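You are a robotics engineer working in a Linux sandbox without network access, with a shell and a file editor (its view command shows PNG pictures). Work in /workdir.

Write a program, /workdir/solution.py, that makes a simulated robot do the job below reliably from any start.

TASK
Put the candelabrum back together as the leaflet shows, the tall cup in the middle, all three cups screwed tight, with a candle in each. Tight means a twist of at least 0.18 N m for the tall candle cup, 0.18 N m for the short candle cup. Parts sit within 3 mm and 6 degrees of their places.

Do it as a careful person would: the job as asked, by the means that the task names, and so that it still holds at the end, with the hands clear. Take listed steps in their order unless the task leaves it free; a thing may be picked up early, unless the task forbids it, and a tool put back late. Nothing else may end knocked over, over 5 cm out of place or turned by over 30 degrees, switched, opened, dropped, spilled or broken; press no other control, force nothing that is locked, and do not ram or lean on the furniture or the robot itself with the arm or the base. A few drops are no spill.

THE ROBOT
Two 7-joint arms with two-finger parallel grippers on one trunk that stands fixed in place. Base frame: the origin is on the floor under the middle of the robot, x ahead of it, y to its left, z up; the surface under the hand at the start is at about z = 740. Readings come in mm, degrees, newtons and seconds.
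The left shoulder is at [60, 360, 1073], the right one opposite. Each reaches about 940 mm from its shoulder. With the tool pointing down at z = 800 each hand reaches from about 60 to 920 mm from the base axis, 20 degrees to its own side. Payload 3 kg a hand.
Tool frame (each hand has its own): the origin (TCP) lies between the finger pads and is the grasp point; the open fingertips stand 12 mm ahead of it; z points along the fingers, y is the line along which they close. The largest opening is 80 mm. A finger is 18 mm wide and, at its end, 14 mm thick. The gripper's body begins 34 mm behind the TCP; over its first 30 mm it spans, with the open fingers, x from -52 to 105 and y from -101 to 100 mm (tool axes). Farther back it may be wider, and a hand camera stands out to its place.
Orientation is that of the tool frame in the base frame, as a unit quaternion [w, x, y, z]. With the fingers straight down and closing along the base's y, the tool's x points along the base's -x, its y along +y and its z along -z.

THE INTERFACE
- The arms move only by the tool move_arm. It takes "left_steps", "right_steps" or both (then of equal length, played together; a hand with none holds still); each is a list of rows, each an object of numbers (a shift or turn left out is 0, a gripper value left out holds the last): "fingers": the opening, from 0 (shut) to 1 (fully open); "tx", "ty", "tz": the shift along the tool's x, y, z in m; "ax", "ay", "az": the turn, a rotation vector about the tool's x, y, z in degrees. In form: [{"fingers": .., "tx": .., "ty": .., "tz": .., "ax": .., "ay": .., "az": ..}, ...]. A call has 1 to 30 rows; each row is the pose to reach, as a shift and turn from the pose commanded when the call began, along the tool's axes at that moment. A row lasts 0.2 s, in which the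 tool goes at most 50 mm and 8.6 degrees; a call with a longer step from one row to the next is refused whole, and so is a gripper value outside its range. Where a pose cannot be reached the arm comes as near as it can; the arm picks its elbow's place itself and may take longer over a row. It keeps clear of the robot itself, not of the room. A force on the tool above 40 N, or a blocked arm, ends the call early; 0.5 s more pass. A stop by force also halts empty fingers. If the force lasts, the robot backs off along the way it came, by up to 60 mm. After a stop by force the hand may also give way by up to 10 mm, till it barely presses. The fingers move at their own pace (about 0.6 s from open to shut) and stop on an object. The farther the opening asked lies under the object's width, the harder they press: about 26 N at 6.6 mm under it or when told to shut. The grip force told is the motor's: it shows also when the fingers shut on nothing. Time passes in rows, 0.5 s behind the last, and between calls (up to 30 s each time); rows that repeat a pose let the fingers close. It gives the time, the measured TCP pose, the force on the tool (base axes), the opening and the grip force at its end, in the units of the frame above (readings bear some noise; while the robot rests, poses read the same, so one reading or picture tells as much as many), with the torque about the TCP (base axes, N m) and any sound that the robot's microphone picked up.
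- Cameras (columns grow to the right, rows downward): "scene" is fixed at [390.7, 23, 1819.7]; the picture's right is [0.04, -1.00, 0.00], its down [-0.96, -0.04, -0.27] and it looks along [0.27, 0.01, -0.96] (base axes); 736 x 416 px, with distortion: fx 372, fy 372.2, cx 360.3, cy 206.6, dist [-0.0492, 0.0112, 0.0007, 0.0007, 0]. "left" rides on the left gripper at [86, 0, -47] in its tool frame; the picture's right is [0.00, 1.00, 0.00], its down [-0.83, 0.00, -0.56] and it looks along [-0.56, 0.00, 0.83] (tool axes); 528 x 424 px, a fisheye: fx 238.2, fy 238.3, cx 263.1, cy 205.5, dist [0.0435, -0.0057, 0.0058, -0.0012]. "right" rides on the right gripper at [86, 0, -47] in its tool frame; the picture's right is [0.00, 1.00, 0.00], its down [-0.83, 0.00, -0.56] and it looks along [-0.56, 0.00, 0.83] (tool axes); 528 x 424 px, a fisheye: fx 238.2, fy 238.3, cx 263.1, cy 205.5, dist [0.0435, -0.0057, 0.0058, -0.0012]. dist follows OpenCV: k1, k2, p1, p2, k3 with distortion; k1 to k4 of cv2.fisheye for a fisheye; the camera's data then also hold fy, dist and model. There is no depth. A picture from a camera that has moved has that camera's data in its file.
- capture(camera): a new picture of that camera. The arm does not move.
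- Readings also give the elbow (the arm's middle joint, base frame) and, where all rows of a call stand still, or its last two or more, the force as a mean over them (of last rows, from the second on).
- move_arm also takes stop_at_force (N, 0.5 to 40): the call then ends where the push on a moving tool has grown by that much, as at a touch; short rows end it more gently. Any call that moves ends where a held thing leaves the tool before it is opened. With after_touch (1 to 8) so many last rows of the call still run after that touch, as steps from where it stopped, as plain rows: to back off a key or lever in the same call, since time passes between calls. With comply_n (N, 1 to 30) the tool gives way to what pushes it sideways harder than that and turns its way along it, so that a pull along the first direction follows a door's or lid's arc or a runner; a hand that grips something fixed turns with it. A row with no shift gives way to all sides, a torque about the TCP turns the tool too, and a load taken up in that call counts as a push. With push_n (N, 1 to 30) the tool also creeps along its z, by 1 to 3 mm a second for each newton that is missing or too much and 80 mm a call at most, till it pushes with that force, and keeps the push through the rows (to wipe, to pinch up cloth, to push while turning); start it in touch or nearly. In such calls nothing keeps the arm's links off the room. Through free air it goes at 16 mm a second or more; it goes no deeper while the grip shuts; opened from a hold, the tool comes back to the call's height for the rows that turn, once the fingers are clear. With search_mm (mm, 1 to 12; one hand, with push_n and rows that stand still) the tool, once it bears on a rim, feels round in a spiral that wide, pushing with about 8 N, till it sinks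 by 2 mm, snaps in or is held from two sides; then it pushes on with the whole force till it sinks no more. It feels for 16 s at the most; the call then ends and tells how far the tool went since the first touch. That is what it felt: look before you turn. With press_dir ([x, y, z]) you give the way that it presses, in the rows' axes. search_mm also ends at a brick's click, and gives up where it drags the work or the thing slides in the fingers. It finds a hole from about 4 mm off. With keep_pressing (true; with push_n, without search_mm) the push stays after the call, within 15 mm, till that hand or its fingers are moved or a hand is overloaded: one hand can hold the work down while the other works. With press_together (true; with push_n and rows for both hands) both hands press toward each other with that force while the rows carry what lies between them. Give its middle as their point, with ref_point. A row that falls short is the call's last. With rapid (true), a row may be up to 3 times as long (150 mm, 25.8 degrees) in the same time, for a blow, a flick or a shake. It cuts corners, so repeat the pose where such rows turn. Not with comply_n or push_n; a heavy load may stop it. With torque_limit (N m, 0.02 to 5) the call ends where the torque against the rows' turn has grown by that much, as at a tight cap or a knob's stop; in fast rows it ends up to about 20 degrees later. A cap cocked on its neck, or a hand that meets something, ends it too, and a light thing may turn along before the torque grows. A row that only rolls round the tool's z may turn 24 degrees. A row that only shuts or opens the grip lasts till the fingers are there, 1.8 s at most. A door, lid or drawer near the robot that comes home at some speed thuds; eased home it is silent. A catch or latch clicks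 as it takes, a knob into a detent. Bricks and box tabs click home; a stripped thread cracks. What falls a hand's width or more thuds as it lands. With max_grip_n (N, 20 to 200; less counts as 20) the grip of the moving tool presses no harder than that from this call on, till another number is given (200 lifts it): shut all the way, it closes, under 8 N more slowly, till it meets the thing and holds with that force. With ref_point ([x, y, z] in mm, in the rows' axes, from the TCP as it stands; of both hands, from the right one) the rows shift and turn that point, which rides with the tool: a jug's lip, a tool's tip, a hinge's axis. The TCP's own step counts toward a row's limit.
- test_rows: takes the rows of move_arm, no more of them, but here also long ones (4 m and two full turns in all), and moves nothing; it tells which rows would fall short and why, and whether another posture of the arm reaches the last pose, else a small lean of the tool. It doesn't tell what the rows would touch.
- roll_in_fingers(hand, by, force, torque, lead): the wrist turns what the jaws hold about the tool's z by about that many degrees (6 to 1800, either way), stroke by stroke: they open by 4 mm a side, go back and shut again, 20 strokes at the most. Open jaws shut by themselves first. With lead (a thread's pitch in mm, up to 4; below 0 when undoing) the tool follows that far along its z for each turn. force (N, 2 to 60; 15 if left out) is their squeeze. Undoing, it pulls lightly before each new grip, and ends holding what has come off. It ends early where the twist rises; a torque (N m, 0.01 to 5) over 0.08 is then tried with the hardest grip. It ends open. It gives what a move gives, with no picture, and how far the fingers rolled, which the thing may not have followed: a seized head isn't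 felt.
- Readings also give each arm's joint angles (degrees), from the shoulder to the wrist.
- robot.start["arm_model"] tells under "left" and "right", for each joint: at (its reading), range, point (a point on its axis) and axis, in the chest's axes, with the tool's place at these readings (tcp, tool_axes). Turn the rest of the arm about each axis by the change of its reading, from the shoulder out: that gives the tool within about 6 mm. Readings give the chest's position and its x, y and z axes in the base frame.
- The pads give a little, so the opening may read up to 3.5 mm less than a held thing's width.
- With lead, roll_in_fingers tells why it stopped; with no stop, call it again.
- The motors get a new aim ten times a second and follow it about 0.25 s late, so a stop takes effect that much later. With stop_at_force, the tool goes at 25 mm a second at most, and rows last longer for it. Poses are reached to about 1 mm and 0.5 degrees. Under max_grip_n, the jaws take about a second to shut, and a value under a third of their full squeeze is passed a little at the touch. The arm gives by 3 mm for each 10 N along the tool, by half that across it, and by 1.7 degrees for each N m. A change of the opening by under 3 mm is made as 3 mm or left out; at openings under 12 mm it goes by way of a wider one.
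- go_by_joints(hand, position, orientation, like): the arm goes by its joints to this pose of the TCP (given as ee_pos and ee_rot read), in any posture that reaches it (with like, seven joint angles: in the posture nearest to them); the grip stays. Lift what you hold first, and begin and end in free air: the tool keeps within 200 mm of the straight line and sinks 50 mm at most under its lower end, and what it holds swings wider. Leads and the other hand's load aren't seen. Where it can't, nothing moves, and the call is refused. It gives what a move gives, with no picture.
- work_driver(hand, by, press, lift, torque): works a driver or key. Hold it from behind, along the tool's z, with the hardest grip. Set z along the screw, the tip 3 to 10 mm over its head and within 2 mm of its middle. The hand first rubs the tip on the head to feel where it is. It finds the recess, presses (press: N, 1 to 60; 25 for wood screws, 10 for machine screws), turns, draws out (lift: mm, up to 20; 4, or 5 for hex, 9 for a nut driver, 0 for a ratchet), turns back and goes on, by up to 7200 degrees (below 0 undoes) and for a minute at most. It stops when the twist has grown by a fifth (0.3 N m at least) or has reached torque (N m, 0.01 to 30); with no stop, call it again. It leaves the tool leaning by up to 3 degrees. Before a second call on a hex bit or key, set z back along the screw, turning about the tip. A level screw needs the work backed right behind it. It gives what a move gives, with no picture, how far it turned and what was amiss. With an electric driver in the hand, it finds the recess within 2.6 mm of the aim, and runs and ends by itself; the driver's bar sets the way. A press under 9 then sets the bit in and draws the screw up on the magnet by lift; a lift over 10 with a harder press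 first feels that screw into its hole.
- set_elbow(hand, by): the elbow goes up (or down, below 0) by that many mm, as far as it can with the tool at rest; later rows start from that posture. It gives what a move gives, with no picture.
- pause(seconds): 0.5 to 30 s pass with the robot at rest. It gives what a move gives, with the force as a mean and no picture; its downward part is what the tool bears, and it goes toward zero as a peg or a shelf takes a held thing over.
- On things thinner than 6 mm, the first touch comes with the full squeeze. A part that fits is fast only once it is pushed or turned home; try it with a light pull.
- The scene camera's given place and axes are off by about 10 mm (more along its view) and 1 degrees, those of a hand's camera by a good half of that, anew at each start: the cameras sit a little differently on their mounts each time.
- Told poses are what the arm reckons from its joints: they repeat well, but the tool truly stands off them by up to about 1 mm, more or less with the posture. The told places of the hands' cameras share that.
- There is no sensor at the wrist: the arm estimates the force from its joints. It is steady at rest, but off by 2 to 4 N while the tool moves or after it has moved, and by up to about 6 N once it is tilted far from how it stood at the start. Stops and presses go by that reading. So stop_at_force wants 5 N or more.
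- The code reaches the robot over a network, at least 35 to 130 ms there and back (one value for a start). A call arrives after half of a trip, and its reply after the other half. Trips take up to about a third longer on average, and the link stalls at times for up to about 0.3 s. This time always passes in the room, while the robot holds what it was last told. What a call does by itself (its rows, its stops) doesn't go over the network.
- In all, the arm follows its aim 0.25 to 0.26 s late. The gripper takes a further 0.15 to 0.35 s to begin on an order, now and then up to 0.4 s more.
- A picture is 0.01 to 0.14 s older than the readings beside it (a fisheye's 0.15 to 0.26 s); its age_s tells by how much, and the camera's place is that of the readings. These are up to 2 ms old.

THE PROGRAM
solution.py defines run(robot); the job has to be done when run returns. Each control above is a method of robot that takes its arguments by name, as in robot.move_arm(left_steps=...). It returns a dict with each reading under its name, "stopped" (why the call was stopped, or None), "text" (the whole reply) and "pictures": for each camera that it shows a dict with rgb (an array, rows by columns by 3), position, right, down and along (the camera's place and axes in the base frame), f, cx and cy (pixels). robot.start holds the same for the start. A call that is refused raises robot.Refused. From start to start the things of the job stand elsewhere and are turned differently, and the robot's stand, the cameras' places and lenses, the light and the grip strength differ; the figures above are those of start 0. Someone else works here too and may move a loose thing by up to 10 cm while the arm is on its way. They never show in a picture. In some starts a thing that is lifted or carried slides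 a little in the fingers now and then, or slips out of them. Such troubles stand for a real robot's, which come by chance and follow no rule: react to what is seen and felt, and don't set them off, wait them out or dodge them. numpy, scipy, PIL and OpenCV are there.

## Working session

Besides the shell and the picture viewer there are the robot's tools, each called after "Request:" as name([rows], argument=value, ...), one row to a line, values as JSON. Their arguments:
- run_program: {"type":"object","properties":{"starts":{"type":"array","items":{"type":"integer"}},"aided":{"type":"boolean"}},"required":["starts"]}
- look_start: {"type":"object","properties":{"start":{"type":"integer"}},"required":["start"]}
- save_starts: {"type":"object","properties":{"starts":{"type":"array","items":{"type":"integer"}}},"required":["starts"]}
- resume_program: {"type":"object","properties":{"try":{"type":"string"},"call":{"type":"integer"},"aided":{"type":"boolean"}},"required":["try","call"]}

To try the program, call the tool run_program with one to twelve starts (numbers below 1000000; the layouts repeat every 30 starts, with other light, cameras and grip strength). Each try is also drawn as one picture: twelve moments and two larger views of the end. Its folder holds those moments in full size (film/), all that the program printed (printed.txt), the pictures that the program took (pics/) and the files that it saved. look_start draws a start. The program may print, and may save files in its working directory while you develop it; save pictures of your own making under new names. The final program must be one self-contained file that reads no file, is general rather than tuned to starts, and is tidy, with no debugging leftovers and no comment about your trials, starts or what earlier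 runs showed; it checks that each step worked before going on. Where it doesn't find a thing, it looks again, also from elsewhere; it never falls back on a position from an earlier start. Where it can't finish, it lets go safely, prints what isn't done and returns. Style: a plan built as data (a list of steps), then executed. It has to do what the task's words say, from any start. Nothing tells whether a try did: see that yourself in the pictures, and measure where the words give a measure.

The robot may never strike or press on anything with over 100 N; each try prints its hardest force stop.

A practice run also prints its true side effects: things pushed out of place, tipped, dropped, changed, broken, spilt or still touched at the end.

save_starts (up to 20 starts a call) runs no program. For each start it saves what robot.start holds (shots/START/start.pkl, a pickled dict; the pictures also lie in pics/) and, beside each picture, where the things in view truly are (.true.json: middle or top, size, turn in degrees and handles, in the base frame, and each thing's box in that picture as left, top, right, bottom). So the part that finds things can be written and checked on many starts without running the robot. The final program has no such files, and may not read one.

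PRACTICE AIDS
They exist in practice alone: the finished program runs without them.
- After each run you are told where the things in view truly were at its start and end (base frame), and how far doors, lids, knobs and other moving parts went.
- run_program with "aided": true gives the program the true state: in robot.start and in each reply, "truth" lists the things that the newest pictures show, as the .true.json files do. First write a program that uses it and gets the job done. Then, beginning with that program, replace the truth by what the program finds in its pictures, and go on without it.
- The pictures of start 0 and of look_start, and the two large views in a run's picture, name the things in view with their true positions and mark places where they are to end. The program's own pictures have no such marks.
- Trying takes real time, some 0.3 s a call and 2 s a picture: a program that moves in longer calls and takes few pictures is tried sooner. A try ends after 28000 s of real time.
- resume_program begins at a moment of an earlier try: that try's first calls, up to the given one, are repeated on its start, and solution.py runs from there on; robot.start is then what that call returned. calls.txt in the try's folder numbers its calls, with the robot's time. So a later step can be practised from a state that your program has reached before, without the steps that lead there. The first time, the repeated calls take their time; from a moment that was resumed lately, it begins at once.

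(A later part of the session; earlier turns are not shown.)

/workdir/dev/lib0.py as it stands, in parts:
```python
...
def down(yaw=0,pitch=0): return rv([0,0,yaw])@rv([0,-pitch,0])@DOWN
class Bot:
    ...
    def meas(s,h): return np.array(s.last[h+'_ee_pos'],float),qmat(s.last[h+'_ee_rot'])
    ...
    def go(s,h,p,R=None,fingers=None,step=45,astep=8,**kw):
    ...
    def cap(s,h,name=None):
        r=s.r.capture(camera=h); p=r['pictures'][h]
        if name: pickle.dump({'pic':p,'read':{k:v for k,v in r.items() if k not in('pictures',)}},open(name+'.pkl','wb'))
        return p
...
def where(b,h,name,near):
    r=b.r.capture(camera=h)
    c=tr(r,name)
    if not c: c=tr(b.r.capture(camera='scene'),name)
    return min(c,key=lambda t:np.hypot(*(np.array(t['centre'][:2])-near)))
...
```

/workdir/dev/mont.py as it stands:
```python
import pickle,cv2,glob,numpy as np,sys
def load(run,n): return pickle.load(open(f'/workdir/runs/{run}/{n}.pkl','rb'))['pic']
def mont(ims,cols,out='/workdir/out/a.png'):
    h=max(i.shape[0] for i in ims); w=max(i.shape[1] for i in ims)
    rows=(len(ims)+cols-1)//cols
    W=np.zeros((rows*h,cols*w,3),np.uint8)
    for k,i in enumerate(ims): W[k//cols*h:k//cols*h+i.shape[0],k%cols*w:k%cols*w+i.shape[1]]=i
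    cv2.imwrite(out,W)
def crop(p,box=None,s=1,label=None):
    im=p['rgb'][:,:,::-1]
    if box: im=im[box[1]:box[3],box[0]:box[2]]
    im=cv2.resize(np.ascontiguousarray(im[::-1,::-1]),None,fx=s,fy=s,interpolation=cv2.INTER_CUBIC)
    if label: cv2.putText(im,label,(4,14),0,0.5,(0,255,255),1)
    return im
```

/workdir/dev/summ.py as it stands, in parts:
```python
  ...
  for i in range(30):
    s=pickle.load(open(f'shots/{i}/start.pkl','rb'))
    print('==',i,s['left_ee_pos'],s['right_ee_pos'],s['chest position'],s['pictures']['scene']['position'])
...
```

Request:
resume_program(try="007_start0", call=161, aided=true)

```text
start 0: the program ran to its end; ended at 430 s after 48 calls; force stops 1, the hardest at 60 N; side effects: cand cup1 is still touched; picture: runs/008_start0/film.png
truly, at the start (base frame, mm): marble base middle [529.0, 154.0, 829.0], turned -101.0 degrees; bell foot middle [536.0, 308.0, 750.0], turned -102.0 degrees; fluted stem middle [433.0, 300.0, 760.0], turned 19.0 degrees; ruby glass ball middle [597.0, 389.0, 754.0], turned 13.0 degrees; beaded collar middle [797.0, 141.0, 745.0], turned 75.0 degrees; cross arm middle [769.0, 448.0, 753.0], turned 54.0 degrees; spool neck middle [657.0, 98.0, 749.0], turned 124.0 degrees; drip pan middle [641.0, 26.0, 745.0], turned -176.0 degrees; dinner candle middle [642.0, -32.0, 773.0], turned -163.0 degrees; drip pan middle [807.0, 51.0, 745.0], turned 31.0 degrees; dinner candle middle [592.0, -122.0, 773.0], turned -100.0 degrees; drip pan middle [558.0, -25.0, 745.0], turned -67.0 degrees; dinner candle middle [889.0, -207.0, 773.0], turned -148.0 degrees; tall candle cup middle [700.0, 219.0, 755.0], turned -158.0 degrees; short candle cup middle [733.0, 61.0, 758.0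], turned -122.0 degrees; short candle cup middle [623.0, -181.0, 758.0], turned -133.0 degrees
truly, at the end (base frame, mm): marble base middle [530.0, 154.0, 829.0], turned -100.0 degrees; bell foot middle [530.0, 154.0, 785.0], turned -12.0 degrees; fluted stem middle [530.0, 154.0, 815.0], turned 109.0 degrees; ruby glass ball middle [530.0, 154.0, 849.0], turned 15.0 degrees; beaded collar middle [530.0, 154.0, 868.0], turned 78.0 degrees; cross arm middle [530.0, 154.0, 886.0], turned -57.0 degrees; spool neck middle [530.0, 154.0, 894.0], turned 151.0 degrees; drip pan middle [530.0, 154.0, 908.0], turned 96.0 degrees; dinner candle middle [642.0, -32.0, 773.0], turned -163.0 degrees; drip pan middle [807.0, 51.0, 745.0], turned 31.0 degrees; dinner candle middle [592.0, -122.0, 773.0], turned -100.0 degrees; drip pan middle [576.0, 83.0, 890.0], turned -127.0 degrees; dinner candle middle [889.0, -207.0, 773.0], turned -148.0 degrees; tall candle cup middle [530.0, 154.0, 929.0], turned -14.0 degrees; short candle cup middle [573.0, 80.0, 918.0], turned 177.0 degrees; short candle cup middle [623.0, -181.0, 758.0], turned -133.0 degrees
1] F [0.6, 0.5, 0.6] T [-0.01, 0.04, 0.02] w 46.7 25.9 ["stopped in row 3 (left hand): the force on the tool changed by as much as was asked; the commanded pose now lies on the row's line, as far along as th"]
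search t 378.2 pos [574.9, 78.1, 915.5] F [1.0, 2.4, 6.2] T [-0.11, 0.22, 0.08] w 46.7 26.1 ['the left tool went since the first touch: [2.6, 0.3, -0.3]']
insert t 379.4 pos [574.3, 77.6, 915.4] F [1.2, 0.2, 1.2] T [0.06, 0.04, 0.1] w 46.7 25.4 ["stopped in row 3 (left hand): the force on the tool changed by as much as was asked; the commanded pose now lies on the row's line, as far along as th"]
search t 389.5 pos [576.2, 81.6, 901.3] F [1.3, 0.1, 1.0] T [-0.02, 0.1, 0.09] w 46.7 25.4 ['the left tool went since the first touch: [2.3, 3.9, -14.0]', 'stopped in row 3 (left hand): it sank and bears again, or is held from two sides; the commanded pose is now the measured one']
insert t 390.7 pos [576.4, 81.6, 901.1] F [0.3, 0.8, 0.1] T [-0.17, 0.04, 0.12] w 46.7 25.5 ["stopped in row 2 (left hand): the force on the tool changed by as much as was asked; the commanded pose now lies on the row's line, as far along as th"]
search t 395.5 pos [575.3, 82.1, 900.4] F [2.8, 0.4, 1.1] T [-0.07, 0.2, 0.15] w 46.7 26.0 ['the left tool went since the first touch: [-0.9, 0.7, -0.2]', 'stopped in row 3 (left hand): it sank and bears again, or is held from two sides; the commanded pose is now the measured one']
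open t 396.5 pos [575.3, 82.1, 900.4] F [1.8, 0.9, 1.1] T [-0.06, 0.18, 0.13] w 63.8 0.1 []
[('marble base', [530.0, 154.0, 829.0], -100.0, 0, [740.0, 919.0]), ('cross arm', [530.0, 154.0, 886.0], -57.0, 0, [873.0, 900.0]), ('drip pan', [530.0, 154.0, 908.0], 96.0, 0, [903.0, 913.0]), ('drip pan', [807.0, 51.0, 745.0], 31.0, 0, [740.0, 750.0]), ('drip pan', [575.0, 83.0, 890.0], -127.0, 0, [885.0, 895.0])]
grip short candle cup t 405.9 pos [733.0, 61.1, 770.8] F [0.5, 0.0, -0.1] T [-0.01, 0.13, 0.05] w 29.1 25.3 []
touch t 413.2 pos [572.4, 77.4, 930.6] F [1.0, 0.4, 1.6] T [-0.06, 0.2, 0.07] w 29.1 25.9 ["stopped in row 3 (left hand): the force on the tool changed by as much as was asked; the commanded pose now lies on the row's line, as far along as th"]
search t 430.4 pos [573.1, 80.3, 930.4] F [-0.8, 0.5, 4.9] T [-0.06, 0.1, 0.1] w 29.1 26.0 ['the left tool went since the first touch: [0.6, 2.8, 0.0]']
[('cross arm', [530.0, 154.0, 886.0], -57.0, 0, [873.0, 900.0]), ('short candle cup', [573.0, 80.0, 918.0], 177.0, 0, [900.0, 936.0])]
real 446.9101538658142
```

```bash
cd /workdir; cat runs/008_start0/printed.txt | cut -c1-420
```

```text
roll t 337.5 pos [528.2, 153.9, 946.8] F [0.7, -0.1, 0.0] T [0.02, 0.07, 0.07] w 46.2 0.0 ['fingers rolled: 17.0', 'strokes: 2', 'stopped: the twist at the wrist rose to the torque asked for']
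   real 66.3779604434967 the twist at the wrist rose to the torque asked for [12.7, 3.9, 11.0, 134.0, -0.9, 41.9, -3.4]
[('marble base', [529.0, 154.0, 829.0], -101.0, 0, [740.0, 919.0]), ('cross arm', [529.0, 154.0, 886.0], -60.0, 0, [873.0, 900.0]), ('tall candle cup', [529.0, 154.0, 929.0], -16.0, 0, [907.0, 952.0])]
[{'name': 'cross arm', 'centre': [529.0, 154.0, 886.0], 'size': [198.0, 30.0, 27.0], 'yaw': -60.0, 'tilt': 0, 'foot_top_z': [873.0, 900.0]}]
grip drip pan t 352.1 pos [557.8, -29.5, 755.6] F [1.2, 1.0, -0.6] T [-0.06, 0.11, 0.12] w 46.7 25.8 []
insert t 361.1 pos [572.0, 78.0, 916.1] F [0.6, 0.5, 0.6] T [-0.01, 0.04, 0.02] w 46.7 25.9 ["stopped in row 3 (left hand): the force on the tool changed by as much as was asked; the commanded pose now lies on the row's line, as far along as th"]
search t 378.2 pos [574.9, 78.1, 915.5] F [1.0, 2.4, 6.2] T [-0.11, 0.22, 0.08] w 46.7 26.1 ['the left tool went since the first touch: [2.6, 0.3, -0.3]']
insert t 379.4 pos [574.3, 77.6, 915.4] F [1.2, 0.2, 1.2] T [0.06, 0.04, 0.1] w 46.7 25.4 ["stopped in row 3 (left hand): the force on the tool changed by as much as was asked; the commanded pose now lies on the row's line, as far along as th"]
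search t 389.5 pos [576.2, 81.6, 901.3] F [1.3, 0.1, 1.0] T [-0.02, 0.1, 0.09] w 46.7 25.4 ['the left tool went since the first touch: [2.3, 3.9, -14.0]', 'stopped in row 3 (left hand): it sank and bears again, or is held from two sides; the commanded pose is now the measured one']
insert t 390.7 pos [576.4, 81.6, 901.1] F [0.3, 0.8, 0.1] T [-0.17, 0.04, 0.12] w 46.7 25.5 ["stopped in row 2 (left hand): the force on the tool changed by as much as was asked; the commanded pose now lies on the row's line, as far along as th"]
search t 395.5 pos [575.3, 82.1, 900.4] F [2.8, 0.4, 1.1] T [-0.07, 0.2, 0.15] w 46.7 26.0 ['the left tool went since the first touch: [-0.9, 0.7, -0.2]', 'stopped in row 3 (left hand): it sank and bears again, or is held from two sides; the commanded pose is now the measured one']
open t 396.5 pos [575.3, 82.1, 900.4] F [1.8, 0.9, 1.1] T [-0.06, 0.18, 0.13] w 63.8 0.1 []
[('marble base', [530.0, 154.0, 829.0], -100.0, 0, [740.0, 919.0]), ('cross arm', [530.0, 154.0, 886.0], -57.0, 0, [873.0, 900.0]), ('drip pan', [530.0, 154.0, 908.0], 96.0, 0, [903.0, 913.0]), ('drip pan', [807.0, 51.0, 745.0], 31.0, 0, [740.0, 750.0]), ('drip pan', [575.0, 83.0, 890.0], -127.0, 0, [885.0, 895.0])]
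grip short candle cup t 405.9 pos [733.0, 61.1, 770.8] F [0.5, 0.0, -0.1] T [-0.01, 0.13, 0.05] w 29.1 25.3 []
touch t 413.2 pos [572.4, 77.4, 930.6] F [1.0, 0.4, 1.6] T [-0.06, 0.2, 0.07] w 29.1 25.9 ["stopped in row 3 (left hand): the force on the tool changed by as much as was asked; the commanded pose now lies on the row's line, as far along as th"]
search t 430.4 pos [573.1, 80.3, 930.4] F [-0.8, 0.5, 4.9] T [-0.06, 0.1, 0.1] w 29.1 26.0 ['the left tool went since the first touch: [0.6, 2.8, 0.0]']
[('cross arm', [530.0, 154.0, 886.0], -57.0, 0, [873.0, 900.0]), ('short candle cup', [573.0, 80.0, 918.0], 177.0, 0, [900.0, 936.0])]
real 446.9101538658142
```

```bash
cd /workdir; cat > dev/cam0.py <<'E'
import numpy as np,cv2
def proj(p,X):
    d=X-np.array(p['position']); x=d@np.array(p['right']); y=d@np.array(p['down']); z=d@np.array(p['along'])
    k=p['dist']
    if p['model']=='fisheye':
        r=np.hypot(x,y)+1e-9; th=np.arctan2(r,z); t2=th*th
        s=th*(1+t2*(k[0]+t2*(k[1]+t2*(k[2]+t2*k[3]))))/r
        u,v=x*s,y*s; bad=th>1.15
    else:
        a,b=x/z,y/z; r2=a*a+b*b; s=1+k[0]*r2+k[1]*r2*r2
        u=a*s+2*k[2]*a*b+k[3]*(r2+2*a*a); v=b*s+k[2]*(r2+2*b*b)+2*k[3]*a*b; bad=(z<=0)|(r2>2)
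    return np.stack([np.where(bad,-9,p['cx']+p['f']*u),p['cy']+p['fy']*v],-1)
def ortho(p,z=740,xs=(1150,200),ys=(800,-500),res=4):
    X,Y=np.meshgrid(np.arange(xs[0],xs[1],-res),np.arange(ys[0],ys[1],-res),indexing='ij')
    uv=proj(p,np.stack([X,Y,0*X+z],-1).astype(float)).astype(np.float32)
    return cv2.remap(p['rgb'],uv[...,0],uv[...,1],cv2.INTER_LINEAR)
E
python3 - <<'E'
import sys; sys.path.insert(0,'dev')
from mont import *; from cam0 import *
ims=[]
for i in range(30):
    s=pickle.load(open(f'shots/{i}/start.pkl','rb'))['pictures']
    a=ortho(s['left']); b=ortho(s['right'])
    a[:,175:]=b[:,175:]
    a=np.ascontiguousarray(a[:,:,::-1])
    for x in(400,600,800,1000): cv2.line(a,(0,(1150-x)//4),(8,(1150-x)//4),(0,255,255))
    for y in(600,400,0): cv2.line(a,((800-y)//4,0),((800-y)//4,237),(0,160,160))
    cv2.putText(a,str(i),(4,230),0,0.6,(0,255,255),2); ims.append(a)
mont(ims,5)
E
```

```text
(no output)
```

View /workdir/out/a.png

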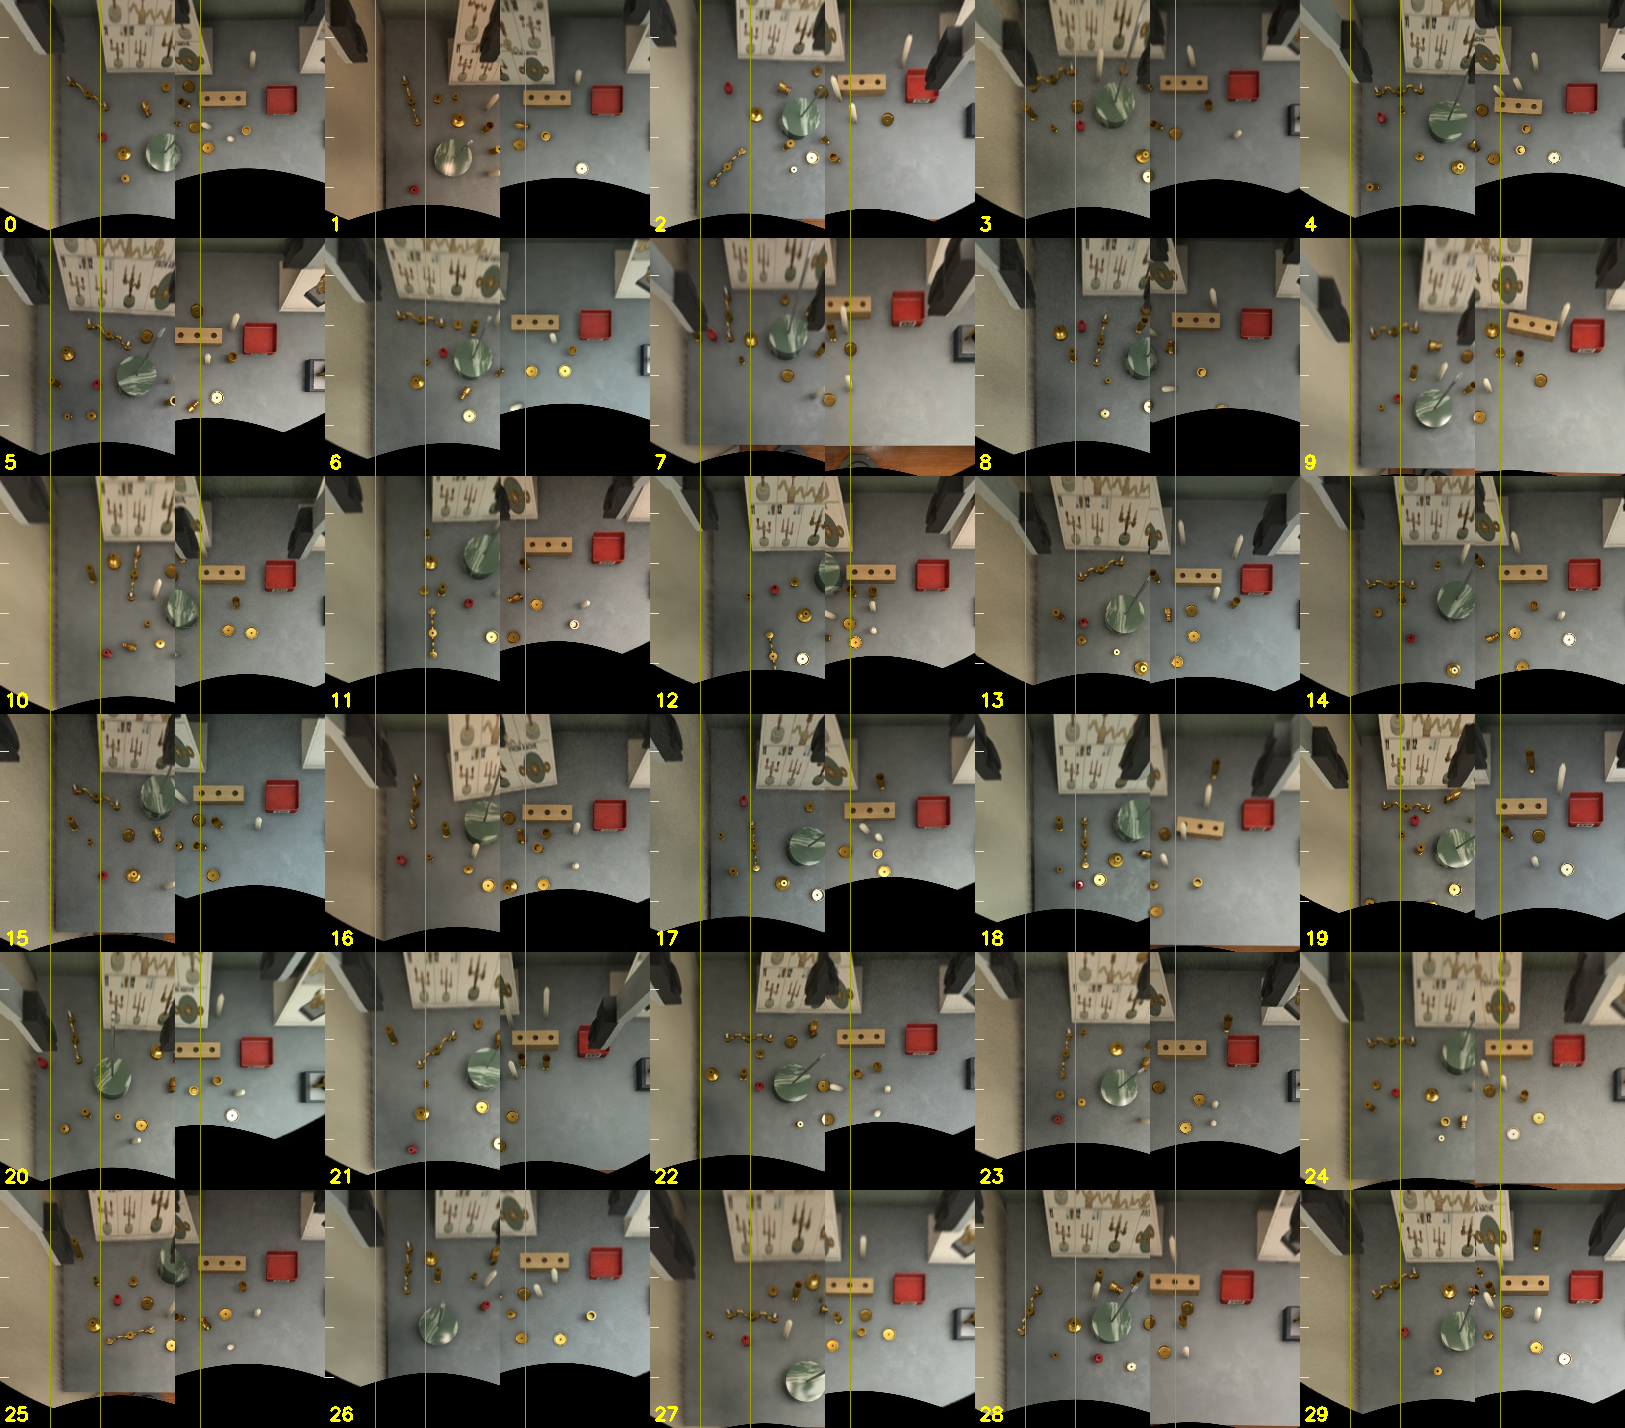

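```bash
cd /workdir; cat dev/lib0.py > solution.py; cat >> solution.py <<'E'
SURVEY=[('right',(430,-150,1030),0,-20),('right',(520,-130,1030),80,-15),('right',(720,-170,1030),80,-10),('right',(700,-130,1030),0,-10),('right',(620,-90,1030),-70,-15),('right',(400,-420,1100),0,0),
 ('left',(440,360,1030),0,-20),('left',(500,300,1030),-85,-15),('left',(720,320,1030),-85,-10),('left',(720,380,1030),0,-10),('left',(740,300,1030),80,-10),('left',(520,270,1030),80,-15),('left',(660,170,1030),0,-10)]
def run(robot):
    T=time.time(); print('wall',time.strftime('%H:%M:%S'))
    b=Bot(robot)
    b.go('left',[450,380,1080])
    for k,(h,p,yaw,pitch) in enumerate(SURVEY):
        b.go(h,p,down(yaw,pitch)); print(k,np.round(b.meas(h)[0]-p,1),b.last[h+'_joint angles'],b.last['stopped'])
        if k!=5: b.cap(h,f's{k}')
    print('real',time.time()-T,time.strftime('%H:%M:%S'))
E
```

```text
(no output)
```

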